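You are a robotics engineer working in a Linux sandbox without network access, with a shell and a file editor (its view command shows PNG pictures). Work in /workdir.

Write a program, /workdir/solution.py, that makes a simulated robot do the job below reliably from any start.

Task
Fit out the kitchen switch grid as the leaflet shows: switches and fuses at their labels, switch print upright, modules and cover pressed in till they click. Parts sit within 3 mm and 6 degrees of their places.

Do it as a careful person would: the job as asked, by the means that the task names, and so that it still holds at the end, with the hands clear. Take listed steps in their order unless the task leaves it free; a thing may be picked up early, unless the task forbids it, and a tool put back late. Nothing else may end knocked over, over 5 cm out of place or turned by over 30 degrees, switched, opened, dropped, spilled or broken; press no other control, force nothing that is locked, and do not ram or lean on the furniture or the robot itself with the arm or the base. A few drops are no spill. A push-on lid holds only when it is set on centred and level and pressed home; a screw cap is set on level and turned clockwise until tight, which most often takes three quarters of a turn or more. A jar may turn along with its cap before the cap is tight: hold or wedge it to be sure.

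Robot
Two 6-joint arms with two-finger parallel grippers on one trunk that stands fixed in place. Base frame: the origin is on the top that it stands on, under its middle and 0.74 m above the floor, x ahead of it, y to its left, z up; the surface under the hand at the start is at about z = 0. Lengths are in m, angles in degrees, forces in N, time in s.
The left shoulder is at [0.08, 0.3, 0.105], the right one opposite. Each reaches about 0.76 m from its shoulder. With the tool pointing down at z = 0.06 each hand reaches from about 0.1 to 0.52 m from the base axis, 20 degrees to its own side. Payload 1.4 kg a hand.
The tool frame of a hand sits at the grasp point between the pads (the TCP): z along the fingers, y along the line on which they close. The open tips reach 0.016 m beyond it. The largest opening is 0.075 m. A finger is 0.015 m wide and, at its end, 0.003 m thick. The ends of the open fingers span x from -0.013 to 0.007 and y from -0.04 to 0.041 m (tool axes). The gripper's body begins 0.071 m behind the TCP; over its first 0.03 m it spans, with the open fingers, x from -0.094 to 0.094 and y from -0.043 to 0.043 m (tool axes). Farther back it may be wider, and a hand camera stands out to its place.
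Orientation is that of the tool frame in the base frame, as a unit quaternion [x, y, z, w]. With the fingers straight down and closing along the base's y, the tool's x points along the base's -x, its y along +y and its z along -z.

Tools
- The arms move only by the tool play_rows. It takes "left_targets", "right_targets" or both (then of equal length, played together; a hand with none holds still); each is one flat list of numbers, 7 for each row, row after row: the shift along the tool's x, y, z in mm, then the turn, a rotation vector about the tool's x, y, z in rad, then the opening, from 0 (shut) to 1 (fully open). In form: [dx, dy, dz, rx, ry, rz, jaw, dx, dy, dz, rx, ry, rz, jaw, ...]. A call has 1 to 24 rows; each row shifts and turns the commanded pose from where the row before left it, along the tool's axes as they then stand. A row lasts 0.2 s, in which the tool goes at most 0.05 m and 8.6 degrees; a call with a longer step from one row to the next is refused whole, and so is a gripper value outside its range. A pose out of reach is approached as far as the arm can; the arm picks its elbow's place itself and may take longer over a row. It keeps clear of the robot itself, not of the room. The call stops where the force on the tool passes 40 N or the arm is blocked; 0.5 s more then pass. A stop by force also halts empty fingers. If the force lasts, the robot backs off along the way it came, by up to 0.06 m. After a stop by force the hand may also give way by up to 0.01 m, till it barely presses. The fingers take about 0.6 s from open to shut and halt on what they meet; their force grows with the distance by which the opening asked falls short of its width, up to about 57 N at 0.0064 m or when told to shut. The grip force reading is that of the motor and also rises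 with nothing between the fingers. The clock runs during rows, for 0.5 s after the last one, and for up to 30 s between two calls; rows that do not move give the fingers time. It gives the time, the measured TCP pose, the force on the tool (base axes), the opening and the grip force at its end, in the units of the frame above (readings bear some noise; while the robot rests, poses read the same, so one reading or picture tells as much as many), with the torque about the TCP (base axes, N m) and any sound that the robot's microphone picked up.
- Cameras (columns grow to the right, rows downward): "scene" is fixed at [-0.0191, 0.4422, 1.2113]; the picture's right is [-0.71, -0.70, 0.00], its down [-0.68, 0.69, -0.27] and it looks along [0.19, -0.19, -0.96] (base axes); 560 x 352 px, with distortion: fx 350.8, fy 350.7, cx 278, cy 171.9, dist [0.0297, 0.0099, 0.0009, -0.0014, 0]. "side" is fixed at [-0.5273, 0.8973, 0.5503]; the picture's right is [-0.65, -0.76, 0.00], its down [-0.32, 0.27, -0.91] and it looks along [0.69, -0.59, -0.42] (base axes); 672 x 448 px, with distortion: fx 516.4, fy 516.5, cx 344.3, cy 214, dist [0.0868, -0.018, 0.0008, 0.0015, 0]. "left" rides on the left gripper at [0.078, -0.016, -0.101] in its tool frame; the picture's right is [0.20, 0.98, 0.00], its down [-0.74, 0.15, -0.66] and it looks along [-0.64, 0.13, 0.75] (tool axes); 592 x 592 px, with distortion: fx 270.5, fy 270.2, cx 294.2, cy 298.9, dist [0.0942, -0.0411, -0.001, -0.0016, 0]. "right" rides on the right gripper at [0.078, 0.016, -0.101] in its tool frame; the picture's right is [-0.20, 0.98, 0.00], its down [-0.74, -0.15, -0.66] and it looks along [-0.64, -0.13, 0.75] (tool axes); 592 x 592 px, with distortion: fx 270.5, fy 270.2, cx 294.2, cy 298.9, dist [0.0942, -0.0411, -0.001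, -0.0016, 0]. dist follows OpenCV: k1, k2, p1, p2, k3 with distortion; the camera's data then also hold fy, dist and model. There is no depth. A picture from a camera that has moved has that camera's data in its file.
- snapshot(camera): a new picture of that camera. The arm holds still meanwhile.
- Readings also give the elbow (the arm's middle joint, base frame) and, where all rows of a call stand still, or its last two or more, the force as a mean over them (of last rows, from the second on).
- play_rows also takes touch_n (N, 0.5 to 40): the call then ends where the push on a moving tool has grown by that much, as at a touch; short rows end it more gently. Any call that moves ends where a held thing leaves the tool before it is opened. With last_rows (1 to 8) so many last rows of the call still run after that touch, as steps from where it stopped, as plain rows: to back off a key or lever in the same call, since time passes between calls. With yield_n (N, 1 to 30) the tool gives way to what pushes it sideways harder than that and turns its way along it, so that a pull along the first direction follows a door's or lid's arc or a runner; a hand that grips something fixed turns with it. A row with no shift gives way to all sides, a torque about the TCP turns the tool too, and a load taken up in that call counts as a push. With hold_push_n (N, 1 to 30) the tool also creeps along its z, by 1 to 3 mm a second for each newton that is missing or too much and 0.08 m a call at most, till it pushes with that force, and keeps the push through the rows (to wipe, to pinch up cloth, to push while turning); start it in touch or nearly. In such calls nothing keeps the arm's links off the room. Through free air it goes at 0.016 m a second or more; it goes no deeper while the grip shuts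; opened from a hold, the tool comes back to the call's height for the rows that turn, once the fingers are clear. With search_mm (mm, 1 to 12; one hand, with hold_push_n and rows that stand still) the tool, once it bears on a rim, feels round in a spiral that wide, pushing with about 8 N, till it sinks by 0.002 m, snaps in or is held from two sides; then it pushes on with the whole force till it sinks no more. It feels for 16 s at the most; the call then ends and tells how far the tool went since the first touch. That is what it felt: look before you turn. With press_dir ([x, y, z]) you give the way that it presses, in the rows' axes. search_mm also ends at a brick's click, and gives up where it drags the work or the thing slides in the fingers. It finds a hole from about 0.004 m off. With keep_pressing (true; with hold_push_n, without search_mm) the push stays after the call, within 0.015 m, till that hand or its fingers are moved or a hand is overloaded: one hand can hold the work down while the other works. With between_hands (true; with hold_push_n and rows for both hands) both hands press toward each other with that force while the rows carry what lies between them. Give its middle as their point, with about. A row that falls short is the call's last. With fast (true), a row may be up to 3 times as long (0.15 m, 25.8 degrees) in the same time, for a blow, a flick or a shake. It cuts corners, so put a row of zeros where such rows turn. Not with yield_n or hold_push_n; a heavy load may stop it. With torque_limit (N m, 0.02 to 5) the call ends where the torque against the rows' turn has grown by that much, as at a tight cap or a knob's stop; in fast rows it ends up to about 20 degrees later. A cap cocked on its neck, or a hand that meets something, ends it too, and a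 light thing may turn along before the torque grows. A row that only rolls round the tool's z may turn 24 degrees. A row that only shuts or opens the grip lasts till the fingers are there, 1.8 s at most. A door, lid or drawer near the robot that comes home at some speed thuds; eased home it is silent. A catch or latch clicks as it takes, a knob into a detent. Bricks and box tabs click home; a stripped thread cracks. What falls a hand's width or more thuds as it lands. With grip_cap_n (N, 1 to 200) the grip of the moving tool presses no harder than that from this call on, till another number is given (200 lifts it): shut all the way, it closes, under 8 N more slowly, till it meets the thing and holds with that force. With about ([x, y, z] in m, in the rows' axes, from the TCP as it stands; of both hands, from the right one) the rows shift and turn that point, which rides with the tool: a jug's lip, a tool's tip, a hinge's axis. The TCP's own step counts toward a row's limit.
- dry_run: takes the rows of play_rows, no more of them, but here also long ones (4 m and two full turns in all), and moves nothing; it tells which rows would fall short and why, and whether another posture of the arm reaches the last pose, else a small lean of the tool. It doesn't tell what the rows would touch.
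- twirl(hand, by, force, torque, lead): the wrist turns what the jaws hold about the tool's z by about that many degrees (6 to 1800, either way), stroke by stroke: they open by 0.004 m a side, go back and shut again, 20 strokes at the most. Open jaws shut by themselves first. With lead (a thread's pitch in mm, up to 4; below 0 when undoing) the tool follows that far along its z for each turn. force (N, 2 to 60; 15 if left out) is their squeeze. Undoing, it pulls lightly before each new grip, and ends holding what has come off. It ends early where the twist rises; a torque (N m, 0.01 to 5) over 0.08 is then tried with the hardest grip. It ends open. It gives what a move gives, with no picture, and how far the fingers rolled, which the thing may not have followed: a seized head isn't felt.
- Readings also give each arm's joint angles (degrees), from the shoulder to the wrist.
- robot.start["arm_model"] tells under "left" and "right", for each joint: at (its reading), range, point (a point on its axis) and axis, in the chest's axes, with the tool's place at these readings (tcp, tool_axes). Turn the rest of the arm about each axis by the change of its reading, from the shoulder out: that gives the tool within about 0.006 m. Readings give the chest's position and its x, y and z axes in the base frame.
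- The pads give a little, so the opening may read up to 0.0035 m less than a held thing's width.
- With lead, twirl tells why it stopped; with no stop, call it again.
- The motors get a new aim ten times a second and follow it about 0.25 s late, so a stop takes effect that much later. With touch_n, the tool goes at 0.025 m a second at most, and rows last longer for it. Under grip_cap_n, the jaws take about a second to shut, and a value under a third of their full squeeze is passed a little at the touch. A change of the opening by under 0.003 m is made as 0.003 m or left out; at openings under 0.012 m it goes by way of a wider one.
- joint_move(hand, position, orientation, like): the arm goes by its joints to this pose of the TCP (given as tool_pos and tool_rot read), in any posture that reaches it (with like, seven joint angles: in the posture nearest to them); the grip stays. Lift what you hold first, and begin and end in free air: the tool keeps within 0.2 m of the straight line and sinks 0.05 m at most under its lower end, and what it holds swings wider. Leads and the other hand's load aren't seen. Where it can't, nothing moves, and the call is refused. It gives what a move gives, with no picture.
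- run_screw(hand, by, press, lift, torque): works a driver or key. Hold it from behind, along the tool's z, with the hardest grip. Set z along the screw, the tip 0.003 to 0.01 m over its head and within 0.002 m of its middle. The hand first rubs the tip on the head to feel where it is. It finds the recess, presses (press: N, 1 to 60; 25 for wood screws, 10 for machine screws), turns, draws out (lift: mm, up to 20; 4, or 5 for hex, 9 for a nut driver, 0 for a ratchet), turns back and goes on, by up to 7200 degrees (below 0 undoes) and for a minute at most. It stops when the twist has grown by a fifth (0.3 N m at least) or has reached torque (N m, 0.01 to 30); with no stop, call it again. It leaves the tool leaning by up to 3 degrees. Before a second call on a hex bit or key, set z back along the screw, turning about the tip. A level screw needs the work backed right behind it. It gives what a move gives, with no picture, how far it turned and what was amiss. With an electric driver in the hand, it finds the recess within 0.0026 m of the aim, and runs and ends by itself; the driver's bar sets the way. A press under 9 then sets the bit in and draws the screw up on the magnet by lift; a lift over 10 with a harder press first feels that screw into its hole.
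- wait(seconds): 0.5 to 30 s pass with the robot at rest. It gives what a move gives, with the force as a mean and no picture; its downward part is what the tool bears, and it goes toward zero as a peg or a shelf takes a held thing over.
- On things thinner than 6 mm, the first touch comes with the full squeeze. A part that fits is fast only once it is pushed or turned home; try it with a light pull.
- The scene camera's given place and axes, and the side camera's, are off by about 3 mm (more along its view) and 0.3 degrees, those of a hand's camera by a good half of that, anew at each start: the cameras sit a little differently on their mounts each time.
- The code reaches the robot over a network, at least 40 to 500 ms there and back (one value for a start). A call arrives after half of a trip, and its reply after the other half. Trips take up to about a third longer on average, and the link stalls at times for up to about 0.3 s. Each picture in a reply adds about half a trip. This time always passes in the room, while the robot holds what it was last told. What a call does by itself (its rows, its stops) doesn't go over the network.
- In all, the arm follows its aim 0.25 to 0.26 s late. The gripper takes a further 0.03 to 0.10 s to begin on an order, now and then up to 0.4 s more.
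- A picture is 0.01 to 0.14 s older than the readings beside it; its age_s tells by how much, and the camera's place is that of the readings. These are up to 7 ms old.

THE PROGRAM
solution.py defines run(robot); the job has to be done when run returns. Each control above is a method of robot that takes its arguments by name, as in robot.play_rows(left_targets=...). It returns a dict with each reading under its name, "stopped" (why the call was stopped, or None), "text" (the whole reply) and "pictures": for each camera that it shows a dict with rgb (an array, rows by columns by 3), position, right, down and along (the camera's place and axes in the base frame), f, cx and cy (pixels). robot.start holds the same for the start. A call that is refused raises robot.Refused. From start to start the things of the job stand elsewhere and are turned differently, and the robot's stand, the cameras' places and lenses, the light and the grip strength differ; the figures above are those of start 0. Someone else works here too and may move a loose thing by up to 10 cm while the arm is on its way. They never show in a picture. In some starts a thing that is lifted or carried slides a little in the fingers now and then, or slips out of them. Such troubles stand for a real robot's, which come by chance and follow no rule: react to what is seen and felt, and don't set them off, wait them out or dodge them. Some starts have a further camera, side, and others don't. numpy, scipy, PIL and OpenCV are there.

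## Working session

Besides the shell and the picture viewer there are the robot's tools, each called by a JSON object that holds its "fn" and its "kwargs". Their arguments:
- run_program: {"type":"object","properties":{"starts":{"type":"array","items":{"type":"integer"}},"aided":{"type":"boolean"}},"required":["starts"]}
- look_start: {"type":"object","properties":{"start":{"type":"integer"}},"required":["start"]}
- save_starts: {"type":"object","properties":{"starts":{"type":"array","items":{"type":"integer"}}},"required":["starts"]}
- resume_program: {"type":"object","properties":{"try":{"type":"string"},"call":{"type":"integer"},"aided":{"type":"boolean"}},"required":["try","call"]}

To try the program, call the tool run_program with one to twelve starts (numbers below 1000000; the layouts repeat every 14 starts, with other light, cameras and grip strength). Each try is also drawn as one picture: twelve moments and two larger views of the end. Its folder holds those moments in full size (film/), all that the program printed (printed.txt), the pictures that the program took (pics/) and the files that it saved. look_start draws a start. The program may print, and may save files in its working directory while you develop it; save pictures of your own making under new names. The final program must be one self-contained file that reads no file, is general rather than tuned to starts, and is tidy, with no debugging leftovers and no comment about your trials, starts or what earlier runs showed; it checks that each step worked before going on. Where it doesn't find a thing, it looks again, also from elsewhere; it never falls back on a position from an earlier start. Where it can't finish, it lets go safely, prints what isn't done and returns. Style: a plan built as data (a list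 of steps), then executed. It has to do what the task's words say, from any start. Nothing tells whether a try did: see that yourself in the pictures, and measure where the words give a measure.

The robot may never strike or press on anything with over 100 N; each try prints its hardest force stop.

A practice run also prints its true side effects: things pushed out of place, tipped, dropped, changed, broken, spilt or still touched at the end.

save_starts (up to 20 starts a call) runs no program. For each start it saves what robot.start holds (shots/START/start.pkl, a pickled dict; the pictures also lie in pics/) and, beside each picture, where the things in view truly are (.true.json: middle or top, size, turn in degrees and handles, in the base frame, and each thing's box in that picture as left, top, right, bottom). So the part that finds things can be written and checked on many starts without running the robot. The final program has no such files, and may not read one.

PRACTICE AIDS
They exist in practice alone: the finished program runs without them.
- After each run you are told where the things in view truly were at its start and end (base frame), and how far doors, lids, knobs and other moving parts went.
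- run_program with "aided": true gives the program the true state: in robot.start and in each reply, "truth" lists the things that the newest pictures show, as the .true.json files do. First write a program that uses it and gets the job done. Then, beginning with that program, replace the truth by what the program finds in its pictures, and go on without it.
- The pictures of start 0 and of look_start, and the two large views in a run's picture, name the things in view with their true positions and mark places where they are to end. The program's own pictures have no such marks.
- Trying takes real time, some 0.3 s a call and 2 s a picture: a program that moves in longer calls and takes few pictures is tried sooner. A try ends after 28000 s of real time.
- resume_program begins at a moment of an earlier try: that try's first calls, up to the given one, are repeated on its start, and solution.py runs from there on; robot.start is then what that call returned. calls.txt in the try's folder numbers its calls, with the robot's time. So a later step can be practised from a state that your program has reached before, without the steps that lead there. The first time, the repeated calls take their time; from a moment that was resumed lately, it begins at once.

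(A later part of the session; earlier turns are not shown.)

```bash
cd /workdir && cat parts/50_arm.py parts/60_eyes.py
```

```text
# ---------------------------------------------------------------- an arm

AXES = np.array([(0, 0, 1), (0, 1, 0), (0, 1, 0), (0, 1, 0), (1, 0, 0), (0, 0, 1)], float)
SQUARE = np.array([0, 0, 90, 90, 90, 0]) * DEG    # readings with upper arm upright, forearm level, tool down
STIFFNESS = np.array([80, 80, 80, 10, 10, 10.0])  # of the joints, N m a radian
FRICTION = np.array([0.25, 0.45, 0.45, 0.3, 0.3, 0.3]) * DEG
PLAY = np.array([0.15, 0, 0, 0, 0.05, 0.04]) * DEG  # of the joints that no weight holds to one side
WIDEST = 0.075
FINGERTIPS = np.array(ring(6, 40, 16)) * MM
GRIPPER_BALLS = np.array([(0, 0, -6, 23), (-36, 0, -50, 83), (86, 0, -82, 25)]) * MM    # as the robot guards itself
GRIPPER_BODY = np.vstack([lattice((-78, -43, -8), np.linspace(-88, 88, 9), -62), lattice(-95, (-43, 0, 43), (-62, -100)),
                          lattice(-86, (-35, 0, 35), -150), lattice((60, 98), (-36, 0, 36), (-85, -125))]) * MM


def chain(axes, points, angles):
    """The motions of an arm's base and links when its joints are turned by these angles."""
    frames = [np.eye(4)]
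    for axis, point, angle in zip(axes, points, angles):
        R = rot(axis * angle)
        frames.append(frames[-1] @ pose(R, point - R @ point))
    return frames


class Linkage:
    """An arm's geometry. Its angles q count from the square posture, about AXES."""

    def __init__(self, start, hand):
        model = start["arm_model"][hand]
        chest = pose(np.array(start["chest axes"]).T, start["chest position"])
        self.used = [k for k, axis in enumerate(model["axis"]) if any(axis)]
        axes = np.array(model["axis"])[self.used] @ chest[:3, :3].T
        axes /= np.linalg.norm(axes, axis=1, keepdims=True)
        points = move(chest, np.array(model["point"])[self.used])
        frames = chain(axes, points, SQUARE - np.array(model["at"])[self.used] * DEG)
        self.points = np.array([move(T, p) for T, p in zip(frames, points)])
        self.signs = np.sign([T[:3, :3] @ a @ b for T, a, b in zip(frames, axes, AXES)])
        self.home = pose(np.diag([-1, 1, -1]), move(frames[-1] @ chest, model["tcp"]))
        self.low, self.high = np.sort(self.signs * (np.array(model["range"])[self.used].T * DEG - SQUARE), axis=0)
        self.base = self.points[0] * (1, 1, 0)
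        self.wrist = np.array([self.points[5, 0], self.base[1], self.points[4, 2]])

    def angles(self, readings):
        return self.signs * (np.array(readings)[self.used] * DEG - SQUARE)

    def frames(self, q):
        return chain(AXES, self.points, q)

    def forward(self, q):
        return self.frames(q)[-1] @ self.home

    def screws(self, q):
        """The twist of the tool, about the base frame's origin, for a turn of each joint."""
        return np.array([adjoint(T) @ np.r_[skew(p) @ a, a] for T, p, a in zip(self.frames(q), self.points, AXES)]).T

    def torques(self, q, point, force):
        return np.r_[force, skew(point) @ force] @ self.screws(q)

    def weight(self, q):
        """Roughly what gravity loads each joint with."""
        frames, p = self.frames(q), self.points
        masses = ((0, p[0]), (1.2, (p[1] + p[2]) / 2), (1.0, (p[2] + p[3]) / 2), (0.45, p[4]), (0.4, p[5]),
                  (0.7, move(self.home, (0.005, 0, -0.1))))
        loads = np.array([9.81 * m * np.r_[0, 0, -1, -y, x, 0]
                          for m, (x, y, _) in ((m, move(T, at)) for T, (m, at) in zip(frames[1:], masses))])
        return (np.cumsum(loads[::-1], 0)[::-1] * self.screws(q).T).sum(1)

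    def inverse(self, T):
        """The angles, elbow up, for a pose of the tool; None beyond its reach."""
        motion = T @ inv(self.home)
        x, y, z = move(motion, self.wrist) - self.base
        yaw = np.arctan2(y, x)
        R = rot((0, 0, -yaw)) @ motion[:3, :3]
        pitch, side, roll = np.arctan2(R[0, 2], R[2, 2]), -np.arcsin(R[1, 2]), np.arctan2(R[1, 0], R[1, 1])
        shoulder, elbow, knuckle, wrist = ((p - self.base) @ (1, 0, 1j) for p in (*self.points[1:4], self.wrist))
        upper, fore = elbow - shoulder, knuckle - elbow
        span = np.hypot(x, y) + 1j * z - (wrist - knuckle) * np.exp(-1j * pitch) - shoulder
        cosine = (abs(span) ** 2 - abs(upper) ** 2 - abs(fore) ** 2) / (2 * abs(upper * fore))
        if abs(cosine) > 0.985:
            return None
        bend = np.arccos(cosine) - np.angle(upper / fore)
        lift = np.angle((upper + fore * np.exp(-1j * bend)) / span)
        return np.array([yaw, lift, bend, pitch - lift - bend, side, roll])

    def rods(self, q):
        """The arm as rods: both ends and a radius each."""
        frames = self.frames(q)
        shoulder, elbow, knuckle = (move(frames[k], self.points[k]) for k in (1, 2, 3))
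        tool = frames[-1] @ self.home
        return [(self.base, shoulder, 0.045), (shoulder, elbow, 0.04), (elbow, knuckle, 0.04),
                (knuckle, move(tool, (-0.044, 0, -0.1)), 0.05)]


class Arm:
    """Moves an arm whose soft joints trail their aim and truly stand somewhat off their readings."""

    def __init__(self, robot, hand):
        self.robot, self.hand = robot, hand
        self.links = Linkage(robot.start, hand)
        self.errors = np.zeros(24)    # six each: joints' offsets, their sag for each N m, the base's and the tool's pose
        self.lag = np.array([-FRICTION, FRICTION])
        self.jaw, self.clicks = 1.0, 0
        self.adrift, self.busy, self.calibrated = True, True, False
        self.outline = FINGERTIPS     # with the corners of what it holds, in the tool's frame
        self.parked = np.array([0.25 * np.sign(self.links.base[1]), -0.25, 0.1, -0.9, 0, 0])
        self.q = self.links.angles(robot.start[hand + "_joint angles"])
        self.read(robot.start)
        self.barred = []              # readings that the robot would not take
        self.aim, self.goal, self.slack = self.motors, self.q, np.zeros(6)
        self.camera_as_read = inv(self.links.forward(self.motors)) @ camera_pose(robot.start["pictures"][hand])
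        self.camera = self.camera_as_read

    def read(self, reply):
        """Takes the readings in; the tool's position refines the joint angles, which are rounded coarsely."""
        q = self.links.angles(reply[self.hand + "_joint angles"])
        place, screws = self.links.forward(q)[:3, 3], self.links.screws(q)
        J = screws[:3] - skew(place) @ screws[3:]
        self.take_up(q + J.T @ np.linalg.solve(J @ J.T + 0.01 * np.eye(3), reply[self.hand + "_tool_pos"] - place))
        self.opening = reply[self.hand + "_opening"]
        self.force = np.array(reply[self.hand + "_contact_force"])

    def take_up(self, motors):
        self.motors, self.q = motors, np.clip(self.q, motors - PLAY, motors + PLAY)

    def error_terms(self, q):
        """The twist of the tool, about the base frame's origin, that each of the errors makes."""
        screws = self.links.screws(q)
        return np.hstack([screws, screws * self.links.weight(q), adjoint(shift(*self.links.base)), adjoint(self.tool(q))])

    def faults(self, q):
        """What the errors add to the joints' angles, before the arm and after it."""
        offsets, sag, base, tool = self.errors.reshape(4, 6)
        foot = shift(*self.links.base)
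        return offsets + sag * self.links.weight(q), foot @ twist(base) @ inv(foot), twist(tool)

    def tool(self, q=None):
        """Where the tool truly is at these readings."""
        q = self.q if q is None else q
        angles, before, after = self.faults(q)
        return before @ self.links.forward(q + angles) @ after

    def solve(self, T):
        """The readings at which the tool truly is at T; None beyond its reach."""
        _, before, after = self.faults(self.q)
        q = self.links.inverse(inv(before) @ T @ inv(after))
        return None if q is None else q - self.faults(q - self.errors[:6])[0]

    def snap(self):
        picture = self.robot.snapshot(camera=self.hand)["pictures"][self.hand]
        q = self.links.inverse(camera_pose(picture) @ inv(self.camera_as_read))
        self.take_up(self.motors if q is None else q)
        view = View(picture, self.tool() @ self.camera, draw_fingers(self.opening).placed(inv(self.camera)))
        view.q = self.q
        return view

    def rows(self, path):
        poses = [self.links.forward(q) for q in path]
        return [np.r_[untwist(inv(a) @ b) / (MM, MM, MM, 1, 1, 1), self.jaw] for a, b in zip(poses, poses[1:])]

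    def accepts(self, way, stops):
        """Whether the robot would go along a way and then to each of these readings."""
        way = way[::-1][::len(way) // (24 - len(stops)) + 1][::-1]
        rows = self.rows([self.aim] + way + stops)
        return "fall short" not in self.robot.dry_run(**{self.hand + "_targets": np.ravel(rows).tolist()})["text"]

    def play(self, aims, **options):
        """Sends the joints' aims as rows, as finely cut as rows must be."""
        rows, last = [], self.aim
        for aim in aims:
            distance, angle = apart(self.links.forward(last), self.links.forward(aim))
            count = int(max(distance / 0.035, angle / (6.5 * DEG), np.abs(aim - last).max() / (7 * DEG))) + 1
            rows += self.rows(np.linspace(last, aim, count + 1))
            last = aim
        for first in range(0, len(rows), 24):
            reply = self.robot.play_rows(**{self.hand + "_targets": np.ravel(rows[first:first + 24]).tolist()}, **options)
            self.read(reply)
            self.clicks += any(sound in str(reply.get("heard")) for sound in ("snap", "click"))
            if reply["stopped"] or "out of reach" in reply["text"]:
                if not reply["stopped"]:
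                    self.barred.append(last)
                self.aim, self.goal, self.slack, self.adrift = self.motors, self.q, np.zeros(6), True
                raise Trouble(reply["stopped"] or "the arm fell short")
        self.aim = last

    def follow(self, path, push=None):
        """Goes through these readings, leading each joint by its friction; push adds torques to each step."""
        aims = []
        for q, torque in zip(path, np.zeros(len(path)) if push is None else push):
            self.slack = np.clip(self.slack + 3 * (q - self.goal), *self.lag)
            self.goal = q
            aims.append(np.clip(q + self.slack + torque / STIFFNESS, self.links.low, self.links.high))
        self.play(aims)

    def take_stock(self):
        """After a move in free air: learns how far each joint trailed, and goes on from where it is."""
        trailed = np.clip(self.aim - self.q, -4 * FRICTION, 4 * FRICTION)
        self.lag += 0.6 * (trailed - self.lag) * (self.lag == self.slack)
        self.lag = self.lag.mean(0) + np.outer((-0.5, 0.5), np.maximum(self.lag[1] - self.lag[0], FRICTION))
        self.goal, self.slack = self.q, trailed

    def line(self, T, step=0.012):
        """Readings along the straight way from the present goal to T."""
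        start = self.tool(self.goal)
        distance, angle = apart(start, T)
        way = untwist(inv(start) @ T)
        path = [self.solve(start @ twist(way * s)) for s in np.linspace(0, 1, int(max(distance / step, angle / 0.1)) + 2)[1:]]
        if any(q is None for q in path):
            raise Trouble("the way leads out of reach")
        return path

    def glide(self, T, step=0.012):
        path = self.line(T, step)
        self.follow(path + path[-1:])
        self.take_stock()

    def settle(self, T, point, within):
        """Creeps up to T until the given point of the tool is level with its place to within so much."""
        for _ in range(7):
            miss = move(self.tool(), point) - move(T, point)
            if np.linalg.norm(miss * (1, 1, 0.5)) < within and apart(self.tool(), T)[1] < 0.7 * DEG:
                return
            self.follow(self.line(T))
            self.take_stock()

    def set_jaws(self, opening):
        self.jaw = float(np.clip(opening / WIDEST, 0, 1))
        self.play([self.aim])

    def anchor(self):
        """Gives the robot an outright aim again, after a stop has left it unknown."""
        T = self.links.forward(self.goal)
        try:
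            self.read(self.robot.joint_move(hand=self.hand, position=T[:3, 3].tolist(),
                                            orientation=Rotation.from_matrix(T[:3, :3]).as_quat().tolist()))
        except self.robot.Refused:
            return
        self.aim, self.slack, self.adrift = self.goal, np.zeros(6), False


# ---------------------------------------------------------------- knowing where things are

UNMODELLED = spread(0.5, 0.5, 0.5, 0.2, 0.2, 0.2)    # of the tool's pose, beyond the joints' errors
ARM_DOUBT = np.r_[np.array([1, 1, 1, 2.2, 2.2, 2.2, 0, 0.12, 0.2, 0.4, 0.4, 0]) * DEG,
                  np.diag(spread(8, 8, 4, 0.6, 0.6, 0)) ** 0.5, np.diag(spread(1.2, 1.2, 1.5, 0.25, 0.25, 0.25)) ** 0.5]
FIRST_DOUBT = np.diag(np.r_[ARM_DOUBT, ARM_DOUBT, 0.008, 0.008, 0.001, 0, 0, 3 * DEG] ** 2)
GOOD_FIT = 0.3
CRUISE = 0.085                                       # what a travelling hand and its load stay above
GRID_PAINT = [
    ("black", np.array([((k - 2.5) * PITCH + dx, side * y, 0) for k in range(6) for dx in (-5, 5)
                        for side in (-1, 1) for y in (24, 34, 44)]) * MM),
    ("light", np.array([(side * x, y, 0) for side in (-1, 1) for x in (82, 96) for y in range(-60, 61, 15)]
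                      + [(x, side * 62, 0) for side in (-1, 1) for x in range(-75, 76, 15)]) * MM),
    ("wood", np.array([(side * 112, y, -30) for side in (-1, 1) for y in range(-60, 61, 15)]
                      + [(x, side * 82, -30) for side in (-1, 1) for x in range(-75, 76, 15)]) * MM),
]


def paint_match(view, W):
    """How well the least well matched of the empty grid's colours shows, with the grid at W."""
    shares = []
    for colour, points in GRID_PAINT:
        seen = move(inv(view.T) @ W, points)
        seen = seen[view.sees(seen) & ~hidden(points, move(inv(W), view.T[:3, 3]), GRID.shape.solids, -0.5 * MM)]
        shares.append(view.likeness(sample(view.image, view.pixels(seen)), colour).sum() / (len(seen) + 8) if len(seen) else 0)
    return min(shares)


def gap(points, a, b):
    """Distances of the points from the line between a and b."""
    along = np.clip((points - a) @ (b - a) / ((b - a) @ (b - a)), 0, 1)
    return np.linalg.norm(points - a - np.outer(along, b - a), axis=1)


class Bench:
    """The arms, the grid with what is fitted in it, and one filter for the arms' errors and the grid's pose."""

    def __init__(self, robot):
        self.robot = robot
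        self.arms = [Arm(robot, hand) for hand in ("left", "right")]
        self.cov = FIRST_DOUBT.copy()
        self.grid, self.assembly, self.main = None, GRID.shape, None

    def other(self, arm):
        return self.arms[1 - self.arms.index(arm)]

    def scene(self, picture=None):
        """A view of the fixed camera, with the robot's own parts as blockers."""
        view = View(picture or self.robot.snapshot(camera="scene")["pictures"]["scene"])
        rods = [(np.zeros(3), np.array([0, 0, 0.05]), 0.05), (np.zeros(3), np.array([0, 0, 0.9]), 0.025)]
        for arm in self.arms:
            rods += arm.links.rods(arm.q) + [(*move(arm.tool(), [(-0.03, y, -0.07), (0.03, 0, -0.08)]), 0.05)
                                             for y in (-0.03, 0.03)]
            rods.append((arm.links.base + (-0.01, -0.08, 0), arm.links.base + (-0.01, 0.08, 0), 0.045))
        view.blockers = [rod(*r) @ view.T for r in rods]
        return view

    def measure(self, arm, view, shape, W=None, doubt=0, good=GOOD_FIT, **search):
        """Fits a shape that is expected at W (None: the grid) and learns from it. Gives the pose as this
        arm sees it from here, or None."""
        own = slice(24 * self.arms.index(arm), 24 * self.arms.index(arm) + 24)
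        H = np.zeros((6, len(self.cov)))
        if W is None:
            W, H[:, -6:] = self.grid, np.eye(6)
        H[:, own] = -adjoint(inv(W)) @ arm.error_terms(view.q)
        view.T = arm.tool(view.q) @ arm.camera
        expected = inv(view.T) @ W
        cov = H @ self.cov @ H.T + doubt + carried(UNMODELLED, inv(W) @ arm.tool(view.q))
        fit = view.track(shape, expected, cov, **search)
        if fit.score < good:
            return None
        gain = self.cov @ H.T @ np.linalg.inv(cov)
        change = gain @ untwist(inv(expected) @ fit.T)
        self.cov -= gain @ (cov - np.linalg.inv(fit.info + np.linalg.inv(cov))) @ gain.T
        self.cov[own, own] += np.diag((0.01 * ARM_DOUBT) ** 2)
        for each, errors in zip(self.arms, change[:-6].reshape(2, 24)):
            each.errors = each.errors + errors
        self.grid = self.grid @ twist(change[-6:])
        view.T = arm.tool(view.q) @ arm.camera
        return view.T @ fit.T

    def clearance(self, arm, q):
        """Roughly how far the gripper stays from the rest of the robot, with the other arm parked."""
        balls, radii = move(arm.tool(q), GRIPPER_BALLS[:, :3]), GRIPPER_BALLS[:, 3]
        other, foot = self.other(arm), arm.links.base
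        (_, shoulder, _), (_, elbow, _) = arm.links.rods(q)[:2]
        rods = [(foot + (0, 0, 0.05), shoulder, 0.032), (shoulder, elbow, 0.015), (np.zeros(3), np.array([0, 0, 0.9]), 0.064)]
        rods += [(each.links.base + (-0.01, -0.072, 0.013), each.links.base + (-0.01, 0.072, 0.013), 0.042) for each in self.arms]
        rods += other.links.rods(other.parked)[:3]
        return min((gap(balls, a, b) - radii - r).min() for a, b, r in rods)

    def allows(self, arm, q, spare=3 * DEG, clearance=-0.015):
        """Whether the arm can take these readings with its gripper clear of the bench, the grid and the robot."""
        if q is None or (q < arm.links.low + spare).any() or (q > arm.links.high - spare).any():
            return False
        if any(np.abs(q - barred).max() < 3 * DEG for barred in arm.barred):
            return False
        body = move(arm.tool(q), GRIPPER_BODY)
        return body[:, 2].min() > 0.013 and self.room(body, 0.022) > 0.005 and self.clearance(arm, q) > clearance

    def room(self, points, heads):
        """How far the points stay from the grid, were it fitted with parts that stand so high."""
        points = move(inv(self.grid), points)
        points[:, :2] = np.abs(points[:, :2])
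        return min(np.linalg.norm(np.maximum(points - box, 0), axis=1).min() for box in ((0.1, 0.07, 0), (0.08, 0.055, heads)))

    def raised(self, arm, q):
        """Readings near q at which the hand and its load are at travelling height."""
        high = np.r_[q[0], arm.links.inverse(shift(*arm.links.base + (0.34, 0, 0.15)) @ turn(y=-8 * DEG) @ DOWN)[1:4],
                     q[4] / 2, q[5]]
        for candidate in np.linspace(q, high, 15):
            x, _, z = move(arm.tool(candidate), np.vstack([arm.outline, GRIPPER_BODY])).T
            if z.min() > CRUISE - MM and (x - z / 2).max() < BENCH[1, 0] - 0.02:    # the leaflet leans at the back
                break
        return candidate

    def lifted(self, arm, q):
        """Readings on the way straight up from q, to travelling height or as far as the arm can."""
        T, path = arm.tool(q), [q]
        rise = CRUISE - move(T, arm.outline)[:, 2].min()
        for z in np.linspace(0, rise, int(rise / 0.015) + 2)[1:] if rise > 0 else ():
            q = arm.solve(shift(z=z) @ T)
            if not self.allows(arm, q, DEG):
                break
            path.append(q)
        return path

    def route(self, arm, goal):
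        """Up, over all that lies on the bench, round the robot's column and down to the given readings."""
        if self.other(arm).busy:
            self.park(self.other(arm))
        up, down = self.lifted(arm, arm.goal), self.lifted(arm, goal)[::-1]
        start, end = up[-1], down[0]
        ways = []
        for corner in ((start + end) / 2, np.r_[end[0], start[1:]], np.r_[start[0], end[1:]]):
            way = [self.raised(arm, q) for a, b in ((start, corner), (corner, end))
                   for q in np.linspace(a, b, int(np.abs(b - a).max() / (6 * DEG)) + 2)[1:]]
            ways.append((min(0.01, *(self.clearance(arm, q) for q in way)), way))
            if ways[-1][0] == 0.01:
                break
        return up[1:] + max(ways, key=lambda option: option[0])[1] + down

    def travel(self, arm, goal):
        if goal is None:
            raise Trouble("the way leads out of reach")
        path, arm.busy = self.route(arm, goal), True
        arm.follow(path + [goal])
        if arm.adrift:
            arm.anchor()
        arm.take_stock()

    def park(self, arm):
        arm.busy, other = False, self.other(arm)
        busy, other.busy = other.busy, False
        self.travel(arm, arm.parked)
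        arm.busy, other.busy = False, busy

    def viewpoint(self, arm, place, spin=0):
        """Readings at which the hand's camera has the place in view, with the hand spun by so many degrees."""
        x, y = place[:2] - arm.links.base[:2]
        reach, bearing = np.hypot(x, y), np.arctan2(y, x)
        near = move(shift(*place), ring(0.03, 0.03, 0) + [(0, 0, 0)])
        blockers, best = draw_fingers(WIDEST).solids, (np.inf, None)
        options = itertools.product(np.arange(-0.09, 0.4, 0.03), (0, 0.04, -0.04, 0.08, -0.08), (0, 12, 24, 36))
        for cost, back, aside, lean in sorted((20 * abs(b) + 30 * abs(a) + l / 20, b, a, l) for b, a, l in options):
            T = (shift(*arm.links.base) @ turn(z=bearing) @ shift(reach - back, aside, 0.125) @ turn(y=-lean * DEG)
                 @ turn(z=spin * DEG) @ DOWN)
            if cost < best[0] and T[0, 3] < 0.46 and self.allows(arm, arm.solve(T), clearance=0.015):
                seen = move(inv(T @ arm.camera), near)
                blind = hidden(move(inv(T), near), arm.camera[:3, 3], blockers, 0)
                blind |= (np.abs(seen[:, :2]) > seen[:, 2:]).any(1)
                best = min(best, (cost + 3 * blind.sum(), arm.solve(T)), key=lambda option: option[0])
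        return best

    def look(self, arm, place, spin=0):
        goal = self.viewpoint(arm, place, spin)[1]
        if goal is None:
            return None
        arm.jaw = 1.0
        self.travel(arm, goal)
        return arm.snap()

    def grid_hints(self, view):
        """Poses that the grid may have in this view, the likeliest first."""
        thing = Thing("grid", GRID, "plain")
        poses = [match(view, thing, place, [shift(z=GRID_TOP * MM)], 1, 24)[0].W for _, place in spots(view, thing)[:6]]
        T = inv(view.T)
        poses = [view.T @ view.search(GRID.shape, T @ W, spread(8, 8, 0.1, 0.1, 0.1, 5), GRID_PAINT, (1.5, 1, 1, 1))
                 for W in poses]
        return sorted(poses, key=lambda W: -paint_match(view, W))

    def calibrate(self, arm):
        """Looks at the grid from several sides, which tells the joints' errors; the fingers tell the camera's seat."""
        if arm.calibrated:
            return
        seats, seen = [], 0
        for spin, aside in ((0, 0), (0, 0.06), (50, 0), (95, -0.02), (-50, 0), (-95, 0.02)):
            view = self.look(arm, move(self.grid, (aside, 0.02, 0)), spin)
            if view is None:
                continue
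            fingers = draw_fingers(arm.opening)
            fingers.solids, view.blockers = [], []
            fit = view.track(fingers, inv(arm.camera_as_read), spread(3, 2, 3, 0.1, 0.1, 0.1), blurs=(4, 3, 2, 1.5, 1, 1))
            if fit.score > 0.4:
                seats.append(untwist(fit.T @ arm.camera_as_read))
            view.blockers = draw_fingers(arm.opening).placed(fit.T)
            if seats:
                arm.camera = arm.camera_as_read @ inv(twist(np.median(seats, 0)))
            wide = dict(paint=GRID_PAINT, blurs=(8, 6, 4, 3, 2, 1.5, 1, 1), tries=800) if seen < 3 else {}
            seen += self.measure(arm, view, self.assembly, **wide) is not None
        if seen < 2 or not seats:
            raise Trouble("the grid does not show clearly")
        arm.calibrated = True

    def find_grid(self):
        """Tries the places at which the fixed camera seems to show the grid, till a hand's camera confirms one."""
        for W in self.grid_hints(self.scene(None if self.main else self.robot.start["pictures"]["scene"]))[:2]:
            self.grid, self.cov = W if np.sin(yaw_of(W)) < 0 else W @ FLIP, FIRST_DOUBT.copy()
            self.main = min(self.arms, key=lambda arm: np.linalg.norm(arm.links.base - W[:3, 3]))
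            self.main.errors = np.zeros(24)
            with suppress(Trouble):
                return self.calibrate(self.main)
        for arm in self.arms if self.main else ():
            self.park(arm)
        raise Trouble("the grid is not to be seen")
```

```bash
cd /workdir && cat parts/65_finder.py
```

```text
# ---------------------------------------------------------------- finding the loose things

ON_BENCH = spread(3, 3, 1.2, 0.15, 0.15, 6)
CELL = 0.004                                    # of the map of the bench
WORKING_AREA = 0.57                             # to either side of the grid
SQUARELY, ASKEW = spread(1.5, 1.5, 1, 0.3, 0.3, 4), spread(3, 3, 2, 12, 12, 6)

Sighting = namedtuple("Sighting", "view W place sure")


def print_contrast(view, T):
    """How strongly a line of print shows on the raised half of the rocker of a switch at T."""
    lines = rocker(np.linspace(-6, 6, 25), (1, 1.5, 5, 6, 7, 8, 11.5, 12))
    light = view.tones_at(move(T, lines))[:, 0].reshape(8, -1)
    ink = light[2:6] - light[[0, 1, 6, 7]].mean(0)
    return abs(ink.mean()) + ink.std()


def as_printed(view, form, T):
    """Of a standing switch's two poses that look alike but for the print, the one that the print tells."""
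    if form is SWITCH and stands(view.T @ T):
        return max((T, T @ FLIP), key=lambda T: print_contrast(view, T))
    return T


def darker_half(tones):
    """The typical tone of a surface, without its print and glints."""
    return np.median(tones[np.argsort(tones[:, 0])[:len(tones) // 2 + 1]], 0)


def shade(view, shape, T):
    """Black, grey or white: how the lit side of the shape at T compares with the wood round it."""
    inside, around = view.outline(shape, T, -1) > 0, view.image[view.outline(shape, T, 14) > view.outline(shape, T, 2)]
    wood = np.r_[view.tones(around)[view.likeness(around, "wood") > 0.3, 0], 0]
    contrast = np.percentile(view.tones(view.image[inside])[:, 0], 80) - np.percentile(wood, 70)
    return "black" if contrast < -0.42 else "grey" if contrast < 0.17 else "white"


def genuine(view, thing, T):
    """Whether what was fitted at T has the thing's own marks: its colour, and a pocket or print on its top."""
    form = thing.form
    face, covered = move(T, form.face), view.outline(form.shape, T, -1) > 0
    seen = view.sees(face)
    if seen.mean() < 0.6 or not covered.any():
        return False
    outline = view.stands_out(form.shape, T, hue(thing))
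    if form is CARRIER:
        redness = darker_half(view.tones(view.image[covered]))[1]
        return thing.colour == ("red" if redness > 0.4 else "brown" if redness > 0.03 else "black")
    if not stands(view.T @ T):
        return outline > 0.55 and (hue(thing) != "plain" or shade(view, form.shape, T) == thing.colour)
    brightness = darker_half(view.tones_at(face[seen]))[0]
    pocket, rim = (np.median(view.tones_at(move(T, points))[:, 0]) for points in (POCKET, HOLDER.face))
    hollow = pocket - rim < -0.55
    if form is SWITCH:
        ink = print_contrast(view, T)
        dark = hue(thing) != "plain" or (ink - brightness > 0.95) == (thing.colour == "black")
        return outline > 0.5 and not hollow and ink > 0.14 and dark
    if form is HOLDER:
        return outline > 0.1 and hollow and brightness > -0.4
    return outline > 0.35 and (brightness < -0.25) == (thing.colour == "black")


def merit(view, thing, fit):
    """How well its edges and its outline alone back that a thing is there: it is sure from 1 on."""
    return (fit.score + 0.3 * view.stands_out(thing.form.shape, fit.T, hue(thing))) / max(0.55, thing.form.sure + 0.25)


def squared(form, W):
    """The pose nearest to W in which the thing can rest on a level surface."""
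    swings = [swing(W[:3, :3] @ R[2, :3], UP) for R in [np.eye(4), *form.tumbles]]
    return about(move(W, form.shape.middle), max(swings, key=np.trace)) @ W


def depth_doubt(T, sigma):
    """The covariance of a pose T in a camera's frame whose distance alone is in doubt."""
    ray = np.r_[inv(T)[:3, 3] / np.linalg.norm(T[:3, 3]), 0, 0, 0] * sigma
    return np.outer(ray, ray)


def on_supports(view, form, W):
    """An upright pose, moved along the line of sight to its top to each of the heights at which the thing may stand."""
    ray = move(W, (0, 0, form.shape.top)) - view.T[:3, 3]
    return [shift(*ray * (height * MM - W[2, 3]) / ray[2]) @ W for height in form.supports]


def fits_from(view, form, guesses, depth=0):
    """The fits from these rough poses, the best first; depth is the doubt about their distance."""
    fits = []
    for W in guesses:
        T = as_printed(view, form, inv(view.T) @ W)
        doubt = level(ON_BENCH + spread(0, 0, 2, 1, 1, 0), view.T @ T) + depth_doubt(T, depth)
        fits.append(view.refine(form.shape, T, T, doubt) if form.tumbles else view.track(form.shape, T, doubt, tries=100))
    return sorted(fits, key=lambda fit: -fit.score)


def any_way_up(view, thing, place):
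    """Fits of the thing at a place, however it may have come to lie, the best first."""
    shape = thing.form.shape
    rests = [shift(z=height * MM) @ resting(shape, R) for height in (0, TRAY) for R in [np.eye(4), *thing.form.tumbles]]
    return fits_from(view, thing.form, [find.W for find in match(view, thing, place, rests, 3) if find.colour > 0.1], 0.008)


def sighting(view, thing, fit, sure):
    """The sighting that a fit makes, if that is the thing."""
    T = as_printed(view, thing.form, fit.T)
    if genuine(view, thing, T):
        W = squared(thing.form, view.T @ T)
        log('  sighted', view.n, thing.name, move(W, thing.form.shape.middle) / MM, round(np.arccos(W[2, 2].clip(-1, 1)) / DEG), fit.score, sure)
        yield Sighting(view, W, move(W, thing.form.shape.middle), sure)


def tilt(form, W):
    """By how much the thing at W is off the nearest of the ways to rest on a level surface."""
    return apart(W, squared(form, W))[1]


def in_both(first, second, form, W, doubt):
    """Follows a pose from one view into another and back. Gives the second fit, with the mean of both scores."""
    shape = form.shape
    close = carried(level(spread(1.5, 1.5, 1, 0.3, 0.3, 1), W), shift(*shape.middle))
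    wide = carried(level(doubt, W), shift(*shape.middle)) + depth_doubt(inv(first.T) @ W, 0.012)
    fit = second.track(shape, inv(second.T) @ W, wide)
    back = first.track(shape, inv(first.T) @ second.T @ fit.T, close, tries=100)
    return fit._replace(score=(fit.score + back.score) / 2)


class Finder(Bench):
    """Keeps the views that the hands have had of the bench, and finds things in them."""

    def __init__(self, robot):
        super().__init__(robot)
        self.views = []
        self.upset = False      # whether things may have fallen over
        self.losses = {}        # where each kind of thing has left a hand
        self.leads = defaultdict(list)    # where it was found or put since one was last taken up
        self.misses = Counter()
        self.xs, self.ys = (c + np.arange(-round(h / CELL), round(h / CELL) + 1) * CELL
                            for c, h in zip(BENCH.mean(0), np.ptp(BENCH, axis=0) / 2))
        self.clutter = np.full((len(self.ys), len(self.xs)), np.nan)

    def look(self, arm, place, spin=0):
        view = super().look(arm, place, spin)
        if view is not None:
            view.arm, view.place, view.spin, view.spent, view.sightings = arm, place, spin, [], {}
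            self.survey(view, again=bool(self.views) and self.views[-1].place is place)
            self.views.append(view)
        return view

    def inspect(self, place, spin=0):
        """A view of the place from the arm that suits it best."""
        arm = min(self.arms, key=lambda arm: self.viewpoint(arm, place)[0] + 2 * (not arm.busy) + 2 * (not arm.calibrated))
        if self.viewpoint(arm, place)[1] is None:
            return None
        self.calibrate(arm)
        return self.look(arm, place, spin) or self.look(arm, place)

    def survey(self, view, again):
        """Notes in the map where this view shows anything but bare wood, and the last too if it is of the same place."""
        flat, seen = view.plan(np.r_[BENCH.mean(0), 0], np.ptp(BENCH, axis=0) / 2, CELL)
        foreign = (view.likeness(flat, "wood") < 0.02) | (np.linalg.norm(edge_field(flat, 1), axis=2) > 0.9)
        seen = cv2.erode(np.uint8(seen & self.cells(view.place, 0.17)), np.ones((5, 5))) > 0
        self.clutter[seen] = np.fmin(foreign[seen], self.clutter[seen] if again else 1)

    def cells(self, place, size):
        """The cells of the map within a square round the place."""
        return np.outer(np.abs(self.ys - place[1]) < size, np.abs(self.xs - place[0]) < size)

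    def bare(self, place, size):
        """Whether only wood has been seen round the place; None while some of it has not been seen."""
        cells = self.cells(place, size)
        if cv2.blur(np.nan_to_num(self.clutter) * cells, (9, 9)).max() > 0.25:
            return False
        return None if np.isnan(self.clutter[cells]).mean() > 0.15 else True

    def crowding(self, points):
        """How many of the points may be in touch with something that stands on the bench."""
        x, y, z = points.T
        taken = self.clutter[np.searchsorted(self.ys[:-1], y), np.searchsorted(self.xs[:-1], x)]
        return np.nan_to_num(taken, nan=0.2) @ np.clip((0.048 - z) / 0.01, 0, 1)

    def on_grid(self, place):
        return (np.abs(move(inv(self.grid), place)[:2]) < (0.1, 0.07)).all()

    def on_bench(self, place):
        """Whether the place is in the working area round the grid, and neither on the grid nor on the robot."""
        feet = any((np.abs(place - arm.links.base - (-0.01, 0, 0))[:2] < (0.042, 0.1)).all() for arm in self.arms)
        return bool(abs(place[1] - self.grid[1, 3]) < WORKING_AREA and np.linalg.norm(place[:2]) > 0.05
                    and not feet and not self.on_grid(place))

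    def hints(self, view, thing, near=None):
        """Places where the thing's colour shows: the clearest first, or those near a point."""
        found = [(score, place) for score, place in spots(view, thing) if self.on_bench(place)]
        if near is None:
            return [place for _, place in found]
        found = [(distance_across(place, near) - 0.1 * score, place) for score, place in found]
        return [place for distance, place in sorted(found, key=lambda spot: spot[0]) if distance < 0.25]

    def upright_guesses(self, view, thing):
        """For each place that may hold such a thing upright, the rough poses that it may have there."""
        form = thing.form
        if thing.rating:
            for P in prints(view, thing.rating, np.r_[view.place[:2], 0.034], 0.25):
                if not self.on_grid(P[:3, 3]):
                    yield on_supports(view, form, P @ shift(z=-form.shape.top))
        else:
            rests = [shift(z=height * MM) for height in form.supports]
            aimed_at = [np.r_[view.place[:2], form.supports[0] * MM + form.shape.top]] * self.on_bench(view.place)
            for place in self.hints(view, thing, view.place)[:10] + aimed_at:
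                yield [find.W for find in match(view, thing, place, rests, 3) if find.colour > 0.15]

    def standing(self, view, thing):
        for guesses in self.upright_guesses(view, thing):
            for fit in fits_from(view, thing.form, guesses)[:1]:
                if fit.score > min(thing.form.sure, 0.36):
                    yield from sighting(view, thing, fit, fit.score > thing.form.sure)

    def fallen(self, view, thing):
        for place in self.hints(view, thing, view.place)[:5]:
            for fit in any_way_up(view, thing, place)[:1]:
                if merit(view, thing, fit) > 0.85:
                    yield from sighting(view, thing, fit, merit(view, thing, fit) > 1)

    def sightings(self, thing):
        """Those of such things that may still be there: upright ones first, and new and central ones."""
        for method, views in ((self.standing, self.views), (self.fallen, self.views[-3:] if self.upset else [])):
            for view in views[::-1]:
                key = thing.name, method.__name__
                if key not in view.sightings:
                    view.T = view.arm.tool(view.q) @ view.arm.camera
                    view.sightings[key] = sorted(method(view, thing), key=lambda each: distance_across(each.place, view.place))
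                    view.fields.clear()
                for each in view.sightings[key]:
                    if all(distance_across(each.place, place) > 0.02 for place in view.spent):
                        yield each

    def forget(self, place):
        for view in self.views:
            view.spent.append(place)

    def scene_hints(self, thing):
        for arm in self.arms:
            if arm.busy and self.upset:
                self.park(arm)
        yield from self.hints(self.scene(), thing)[:4 + 2 * self.misses[thing.name]]

    def places_to_look(self, thing):
        """Where it was lost, what the fixed camera hints at and the whole bench; doubtful sightings in between."""
        sweep = [np.array([x, self.grid[1, 3] + y, 0.02]) for y in (-0.18, 0.18, -0.36, 0.36, 0, -0.52, 0.52)
                 for x in (0.14, 0.38)]
        sweep.sort(key=lambda place: max([0] + [k for k, view in enumerate(self.views)
                                                if distance_across(view.place, place) < 0.1]))
        places, visited = itertools.chain(self.losses.get(thing.name, ()), self.scene_hints(thing), sweep), []
        while True:
            options = itertools.chain((each.place for each in self.sightings(thing)), places)
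            visited.append(next((place for place in options
                                 if all(distance_across(place, other) > 0.03 for other in visited)), None))
            if visited[-1] is None:
                return
            yield visited[-1]

    def second_look(self, thing, sighted):
        """Checks a sighting from another side, which also tells how high it lies, which way up and whether askew."""
        form, first = thing.form, sighted.view
        poses = on_supports(first, form, sighted.W) if stands(sighted.W) else [sighted.W]
        for fit in any_way_up(first, thing, sighted.place) if self.upset else ():
            W = squared(form, first.T @ as_printed(first, form, fit.T))
            if len(poses) < 6 and all(apart(W, other)[1] > 10 * DEG for other in poses + [poses[0] @ FLIP] * stands(poses[0])):
                poses.append(W)
        for spin in (80, -80, 40, -40):
            view = self.look(first.arm, first.place, first.spin + spin)
            if view is None:
                continue
            fit = max((in_both(first, view, form, W, SQUARELY) for W in poses),
                      key=lambda fit: fit.score + 0.05 * stands(view.T @ fit.T))
            found = squared(form, view.T @ fit.T)
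            heights = form.supports if stands(found) else (0, TRAY)
            drop = min((height * MM - form.shape.lowest(found) for height in heights), key=abs)
            log('  second', view.n, fit.score, form.shape.lowest(found) / MM, untwist(inv(sighted.W) @ found) / U, found[:3, 2])
            found = shift(z=drop * (abs(drop) < 0.004)) @ found
            for W in (found, *poses[:3]) if self.upset else ():
                askew = in_both(first, view, form, W, ASKEW)
                if askew.score > fit.score + 0.07 and tilt(form, view.T @ askew.T) > 4 * DEG:
                    fit, found = askew, view.T @ askew.T
                    log('  askew', askew.score, tilt(form, found) / DEG)
            clear = fit.score > 0.28 if stands(found) else merit(view, thing, fit) > 0.95
            if clear and (genuine(view, thing, fit.T) if self.upset else abs(drop) < 0.004):
                return found
        return None

    def confirm(self, thing, sighted):
        """The pose of a thing that was sighted in the middle of the newest view; None if it does not hold."""
        if self.upset or thing.form is CARRIER:
            return self.second_look(thing, sighted)
        return self.measure(sighted.view.arm, sighted.view, thing.form.shape, sighted.W, ON_BENCH, good=0.2)

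    def find(self, thing):
        """The thing's pose in a new view from close by. Where taking it has failed twice, others are sought first."""
        places, leads = self.places_to_look(thing), self.leads[thing.name]
        spin = (0, 40, -40, 80, -80)[self.misses[thing.name] % 5]
        refuted = [leads.pop()] if len(leads) > 1 and distance_across(*leads[-2:]) < 0.02 else []
        fresh = self.inspect(leads[-1], spin) if leads and not refuted else None
        for _ in range(45):
            best = next((each for each in self.sightings(thing)
                         if each.sure and all(distance_across(each.place, place) > 0.02 for place in refuted)), None)
            if best is None:
                place = next(places, None)
                if place is None:
                    break
                fresh = self.inspect(place, spin)
            elif best.view is fresh and distance_across(best.place, fresh.place) < 0.04:
                W = self.confirm(thing, best)
                if W is not None:
                    leads.append(move(W, thing.form.shape.middle))
                    return W
                refuted.append(best.place)
            else:
                self.forget(best.place)
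                fresh = self.inspect(best.place, spin)
        self.misses[thing.name] += 1
        raise Trouble(f"the {thing.name} is not to be seen")
```

```bash
cd /workdir && cat parts/70_job.py
```

```text
# ---------------------------------------------------------------- handling the things

Take = namedtuple("Take", "cost arm grip")
GRASPED = spread(1.5, 0.5, 1.5, 0.6, 0.4, 0.6)  # of a thing just taken, about the fingertips
SLID = spread(4, 0.5, 4, 0.7, 3, 0.7)           # and of one that has moved between them, for each turn tried
AT_TIPS = shift(z=TIP)
APPROACH = 0.032
GAPE = 0.009                                    # by which the open jaws are wider than the thing
FINGER_CORNERS = np.vstack(draw_fingers(MM).corners[:4])
FINGER_SLOPES = np.array([(-6.4 - 0.83 * back, side * y, 15.3 - back) for back in (20, 30, 42, 56, 73)
                          for side in (-1, 1) for y in (1, 8)]) * MM
U = (MM, MM, MM, DEG, DEG, DEG)


def eased(form, goal, grip):
    """Where to let go of a thing that is to rest at the goal: tipped so that the tool need lean less."""
    back = -(goal @ grip.pose)[:3, 2]
    lean = np.arccos(np.clip(back[2], -1, 1))
    tip = np.clip(lean - 32 * DEG, 0, (30 if abs(goal[2, 0]) > 0.7 else form.sway) * DEG)
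    W = about(goal[:3, 3], twist(untwist(swing(back, UP)) * tip / max(lean, DEG))) @ goal
    return shift(z=-form.shape.lowest(W)) @ W


class Load:
    """A thing in a hand. held is its pose in the tool's frame, stop where to set it down unless it may go onward."""

    def __init__(self, thing, arm, held, origin, stop):
        self.thing, self.shape, self.arm, self.held = thing, thing.form.shape, arm, held
        self.origin, self.stop, self.onward = origin, stop, stop is None
        self.width, self.setbacks = arm.opening, 0
        self.view = self.mask = None

    def where(self):
        return self.arm.tool() @ self.held

    def grip(self):
        return Grip(inv(self.held), self.width, 0, 0)

    def lost(self):
        return self.arm.opening < self.width / 2

    def gauge(self, doubt, turns=(0,)):
        """Measures how it sits in the hand, trying it turned so far between the fingers, and keeps the picture."""
        arm, view = self.arm, self.arm.snap()
        starts = [inv(arm.camera) @ about((0, 0, TIP), turn(y=angle * DEG)) @ self.held for angle in turns]
        fit = max((view.track(self.shape, T, doubt) for T in starts), key=lambda fit: fit.evidence)
        log('gauge', round(fit.score, 2), untwist(inv(AT_TIPS) @ arm.camera @ fit.T @ inv(self.held) @ AT_TIPS) / U, arm.opening)
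        self.held, self.view = arm.camera @ fit.T, view
        self.mask = view.outline(self.shape, fit.T, 1) > view.outline(draw_fingers(arm.opening), inv(arm.camera), 3)
        arm.outline = np.vstack([FINGERTIPS, move(self.held, self.shape.hull)])

    def gauge_anew(self):
        self.gauge(carried(SLID, inv(self.held) @ AT_TIPS), range(-36, 37, 6))

    def check(self):
        """Makes sure that it still sits as it did. Gives the view, with the load as a blocker."""
        if self.lost():
            raise Trouble(f"the {self.thing.name} has slipped out")
        view = self.arm.snap()
        drift = view.drift(self.view, self.mask)
        log('drift', drift)
        if drift > 1.3:
            raise Trouble(f"the {self.thing.name} has slid in the fingers")
        view.blockers += self.shape.placed(inv(self.arm.camera) @ self.held)
        return view


class Handler(Finder):
    """Gets things into a hand, upright and within reach of their seats in the grid."""

    def __init__(self, robot):
        super().__init__(robot)
        self.load = None
        self.fumbles = []   # poses of the tool in which taking something up or setting it down has failed

    def strain(self, arm, thing, W, grip):
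        """How awkward it is for the arm to come down on the thing at W with this grip."""
        T, shape = W @ grip.pose, thing.form.shape
        if T[2, 2] > -0.6 or abs(T[2, 1]) > 0.5:
            return NEVER
        fingers, slopes = (move(T, points + np.sign(points) * (0, grip.width / 2 + 0.005, 0))
                           for points in (FINGER_CORNERS, FINGER_SLOPES))
        q = arm.solve(T)
        if (not self.allows(arm, q) or not self.allows(arm, arm.solve(shift(z=0.045) @ T))
                or self.room(fingers, 0) < 1.5 * MM or fingers[:, 2].min() < -1.5 * MM):
            return NEVER
        slopes = slopes[np.linalg.norm((slopes - move(W, shape.middle))[:, :2], axis=1) > shape.radius + 0.005]
        reach = distance_across(T[:3, 3], arm.links.base)
        fumbled = sum(np.less(apart(T, other), (0.015, 12 * DEG)).all() for other in self.fumbles)
        body = move(T, GRIPPER_BODY)
        return (8 * (1 + T[2, 2]) + 10 * max(reach - 0.35, 0) + 10 * max(abs(q[5]) - 105 * DEG, 0)
                + 150 * max(0.02 - self.clearance(arm, q), 0) + 12 * (body[:, 2].min() < 0.027) + 3 * fumbled
                + 1.5 * self.crowding(np.vstack([body, slopes])))

    def feasible(self, take, W):
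        """Asks the robot about a grip that brings the gripper near its body."""
        arm, T = take.arm, W @ take.grip.pose
        if self.clearance(arm, arm.solve(T)) > 0.03:
            return True
        arm.jaw = (take.grip.width + GAPE) / WIDEST
        stops = [arm.solve(shift(x, y, z) @ T) for z in (APPROACH, -0.003) for x, y, _ in ring(0.004, 0.004, 0)]
        return all(q is not None for q in stops) and arm.accepts(self.route(arm, stops[0]), stops)

    def takes(self, thing, W, grips):
        """The ways to take up the thing at W, the best first."""
        takes = [Take(self.strain(arm, thing, W, grip) + 0.5 * (not arm.busy) + 2 * (not arm.calibrated)
                      + (3 if stands(W) else 8) * (grip.askew > 0) + grip.askew / 20, arm, grip)
                 for arm in self.arms for grip in grips]
        return sorted((take for take in takes if take.cost < NEVER), key=lambda take: take.cost)

    def direct(self, thing, W, seats):
        """The ways to take the thing at W straight to one of its seats, the best first."""
        takes = self.takes(thing, W, [grip for grip in thing.form.grips if grip.cost < NEVER and stands(W)])
        takes = [Take(cost + grip.cost + 2 * min(self.strain(arm, thing, self.grid @ seat, grip) for seat in seats), arm, grip)
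                 for cost, arm, grip in takes]
        return sorted((take for take in takes if take.cost < 12), key=lambda take: take.cost)

    def onward_cost(self, thing, W, seats):
        """Of taking the thing at W to a seat or, if it lies, of standing it up on the spot."""
        if stands(W):
            return min([NEVER] + [take.cost for take in self.direct(thing, W, seats)])
        upright = about(W[:3, 3], swing(W[:3, 2], UP)) @ W
        return 10 + min([30] + [cost + self.strain(arm, thing, eased(thing.form, upright, grip), grip)
                                for cost, arm, grip in self.takes(thing, W, thing.form.grips)])

    def free_places(self, arm, seat, size):
        """Places on the bench that are not known to be taken, those handiest for this arm and for the seat first."""
        places = lattice(np.arange(0.16, 0.53 - size, 0.02), np.arange(-0.7, 0.7, 0.02))
        strain = {each: np.abs(np.linalg.norm(places - each.links.base, axis=1) - 0.28) for each in self.arms}
        fitters = [each for each in self.arms
                   if each is self.main or distance_across((self.grid @ seat)[:3, 3], each.links.base) < 0.41]
        costs = (strain[arm] + 2 * np.min([strain[each] for each in fitters], 0)
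                 + 0.1 * np.linalg.norm(places - self.grid[:3, 3], axis=1))
        chosen = []
        for place in places[np.argsort(costs)]:
            if (self.on_bench(place) and (np.abs(move(inv(self.grid), place)[:2]) > np.add((0.125, 0.095), size)).any()
                    and all(distance_across(place, other) > 0.07 for other in chosen) and self.bare(place, size) is not False):
                chosen.append(place)
                yield place

    def best_stopover(self, thing, W, takes, seats, size):
        """The take and the pose in which to set the thing down that cost least, with the way onward."""
        form, options = thing.form, []
        others = [] if stands(W) else [*form.tumbles[:4], pose(squared(form, W)[:3, :3])]
        rests = [resting(form.shape, R) for R in [np.eye(4), *others]]
        for place in itertools.islice(self.free_places(takes[0].arm, seats[0], size), 6):
            unseen = 0 if self.bare(place, size) else NEVER if self.load else 0.5
            for yaw, rest in itertools.product(np.arange(8) * np.pi / 4, rests):
                goal = shift(*place) @ turn(z=yaw) @ rest
                options.append(min(((unseen + take.cost + self.strain(take.arm, thing, eased(form, goal, take.grip), take.grip),
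                                     take, goal) for take in takes), key=lambda option: option[0]))
        best = NEVER, None, None
        for cost, take, goal in sorted(options, key=lambda option: option[0]):
            if cost + 10 * (not stands(goal)) < best[0]:
                best = min(best, (cost + self.onward_cost(thing, goal, seats), take, goal), key=lambda option: option[0])
        log('relay', best[0], best[1] and (best[1].arm.hand, best[1].grip.lean, best[1].grip.width, best[2][:3, 3], best[2][:3, 2]))
        return best[1:]

    def stopover(self, thing, W, takes, seats):
        """With which of these takes to move the thing at W, and where to let go, so that it can go on to its seat."""
        size = max(0.04, 0.9 * thing.form.shape.radius)
        for _ in range(5 if takes else 0):
            take, goal = self.best_stopover(thing, W, takes, seats, size)
            if take is None:
                break
            place = move(goal, thing.form.shape.middle)
            if not self.load:
                self.inspect(place)
            if self.bare(place, size) is not False:
                return take, eased(thing.form, goal, take.grip)
        raise Trouble(f"there is no way to bring the {thing.name} within reach")

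    def pick(self, thing, W, take, stop=None):
        """Takes the thing up from where it rests."""
        (_, arm, grip), shape, above = take, thing.form.shape, shift(z=APPROACH)
        perched = tilt(thing.form, W) > 3 * DEG
        self.calibrate(arm)
        arm.jaw = (grip.width + GAPE) / WIDEST
        self.travel(arm, arm.solve(above @ W @ grip.pose))
        for _ in range(3):
            W = self.measure(arm, arm.snap(), shape, W, level(ON_BENCH + perched * spread(0, 0, 1, 3, 3, 0), W), good=0.25)
            if W is None:
                raise Trouble(f"the {thing.name} is no longer where it was")
            distance, angle = apart(arm.tool(), above @ W @ grip.pose)
            log('pick', distance, angle / DEG)
            if distance < 0.008 and angle < 6 * DEG:
                break
            arm.glide(above @ W @ grip.pose)
        arm.glide(shift(z=0.02) @ W @ grip.pose)
        arm.glide(shift(z=0.002) @ W @ grip.pose)
        arm.settle(W @ grip.pose, (0, 0, TIP), 1.2 * MM)
        off = untwist(inv(arm.tool() @ AT_TIPS) @ W @ grip.pose @ AT_TIPS) * (1, 0, 1, 0, 1, 0)
        self.forget(move(W, shape.middle))
        arm.set_jaws(0)
        arm.take_stock()
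        log('opening', arm.opening, arm.force, off / U)
        width = arm.opening + 1.3 * MM
        if not (8 * MM < width if grip.askew else abs(width - grip.width) < 2.8 * MM):
            raise Trouble(f"the jaws did not close on the {thing.name}")
        self.clutter[self.cells(W[:3, 3], shape.radius + 0.02)] = np.nan
        self.load = load = Load(thing, arm, AT_TIPS @ twist(off) @ inv(grip.pose @ AT_TIPS), W, stop)
        turned = carried(level(spread(4, 4, 1, 2, 2, 0.6 * grip.askew), W), shift(*shape.middle)) * (grip.askew > 0)
        load.gauge(carried(GRASPED, inv(load.held) @ AT_TIPS) + turned)
        arm.glide(above @ arm.tool())
        if perched:
            load.gauge_anew()

    def let_go(self, arm, wider=GAPE):
        """Opens the hand and lifts it clear; where the robot will not go straight up, it finds its own way."""
        self.load, arm.outline, opening = None, FINGERTIPS, arm.opening + wider
        for _ in range(2):
            with suppress(Trouble):
                arm.set_jaws(opening)
                arm.take_stock()
                return arm.glide(shift(z=APPROACH) @ arm.tool())
        arm.goal = self.raised(arm, arm.parked)
        arm.anchor()
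        arm.take_stock()

    def push(self, arm, first, last):
        """Ramps a downward force on the fingertips up or down."""
        forces = np.linspace(first, last, int(abs(last - first) / (1.5 if last > first else 8)) + 2)[1:]
        tips = move(arm.tool(), (0, 0, TIP))
        arm.follow([arm.goal] * len(forces), [arm.links.torques(arm.goal, tips, -force * UP) for force in forces])

    def set_down(self, goal):
        load, arm = self.load, self.load.arm
        home = goal @ inv(load.held)
        self.fumbles.append(home)
        self.travel(arm, arm.solve(shift(z=0.015) @ home))
        load.check()
        arm.settle(shift(z=0.005) @ home, load.held[:3, 3], 3 * MM)
        arm.follow(arm.line(shift(z=-0.003) @ home, 0.002))
        self.push(arm, 0, 2)
        log('set down', untwist(inv(goal) @ load.where()) / U, arm.force)
        arm.follow([arm.q] * 2)
        self.fumbles.pop()
        self.leads[load.thing.name] = [move(goal, load.shape.middle)]
        self.let_go(arm)

    def take_up(self, thing, seats):
        """Finds the thing and picks it up: for one of its seats if that can be done, else for a stopover."""
        W = self.find(thing)
        take, stop = next((take for take in self.direct(thing, W, seats) if self.feasible(take, W)), None), None
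        log(thing.name, W[:3, 3], yaw_of(W) / DEG, take and (take.arm.hand, take.cost, take.grip.lean), W[:3, 2])
        if take is None:
            grips = [*thing.form.grips, *(loose_grips(thing.form, W) if thing.form.tumbles else ())]
            takes = (take for take in self.takes(thing, W, grips)[:40] if self.feasible(take, W))
            take, stop = self.stopover(thing, W, list(itertools.islice(takes, 8 if stands(W) else 24)), seats)
        self.fumbles.append(W @ take.grip.pose)
        self.pick(thing, W, take, stop)
        self.fumbles.pop()
        self.leads[thing.name].clear()

    def fetch(self, thing, seats):
        """Gets the thing into a hand that can take it to one of its seats, and gives that seat."""
        for _ in range(6):
            if self.load is None:
                self.take_up(thing, seats)
            load = self.load
            strain, k = min((self.strain(load.arm, thing, self.grid @ seat, load.grip()), k) for k, seat in enumerate(seats))
            if load.onward and strain < NEVER:
                return seats[k]
            if load.stop is None and thing.form is CARRIER:
                load.stop = self.stopover(thing, load.origin, [Take(0, load.arm, load.grip())], seats)[1]
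            self.set_down(load.origin if load.stop is None else load.stop)
        raise Trouble(f"the {thing.name} does not come within reach")

    def recover(self):
        """After a trouble: measures anew how a load sits, or notes where it was lost, and brings empty hands clear."""
        self.upset, load = True, self.load
        if load:
            load.setbacks += 1
            load.onward &= load.setbacks < 2
            lost_at = load.where()[:3, 3] * (1, 1, 0)
            with suppress(Trouble):
                if not load.lost():
                    self.travel(load.arm, load.arm.solve(shift(z=0.05) @ load.origin @ inv(load.held)))
                    load.gauge_anew()
            if load.lost():
                self.losses[load.thing.name] = [lost_at, load.origin[:3, 3]]
                self.load = load = None
        for arm in self.arms:
            if arm.busy and self.main and not (load and load.arm is arm):
                self.let_go(arm)
```

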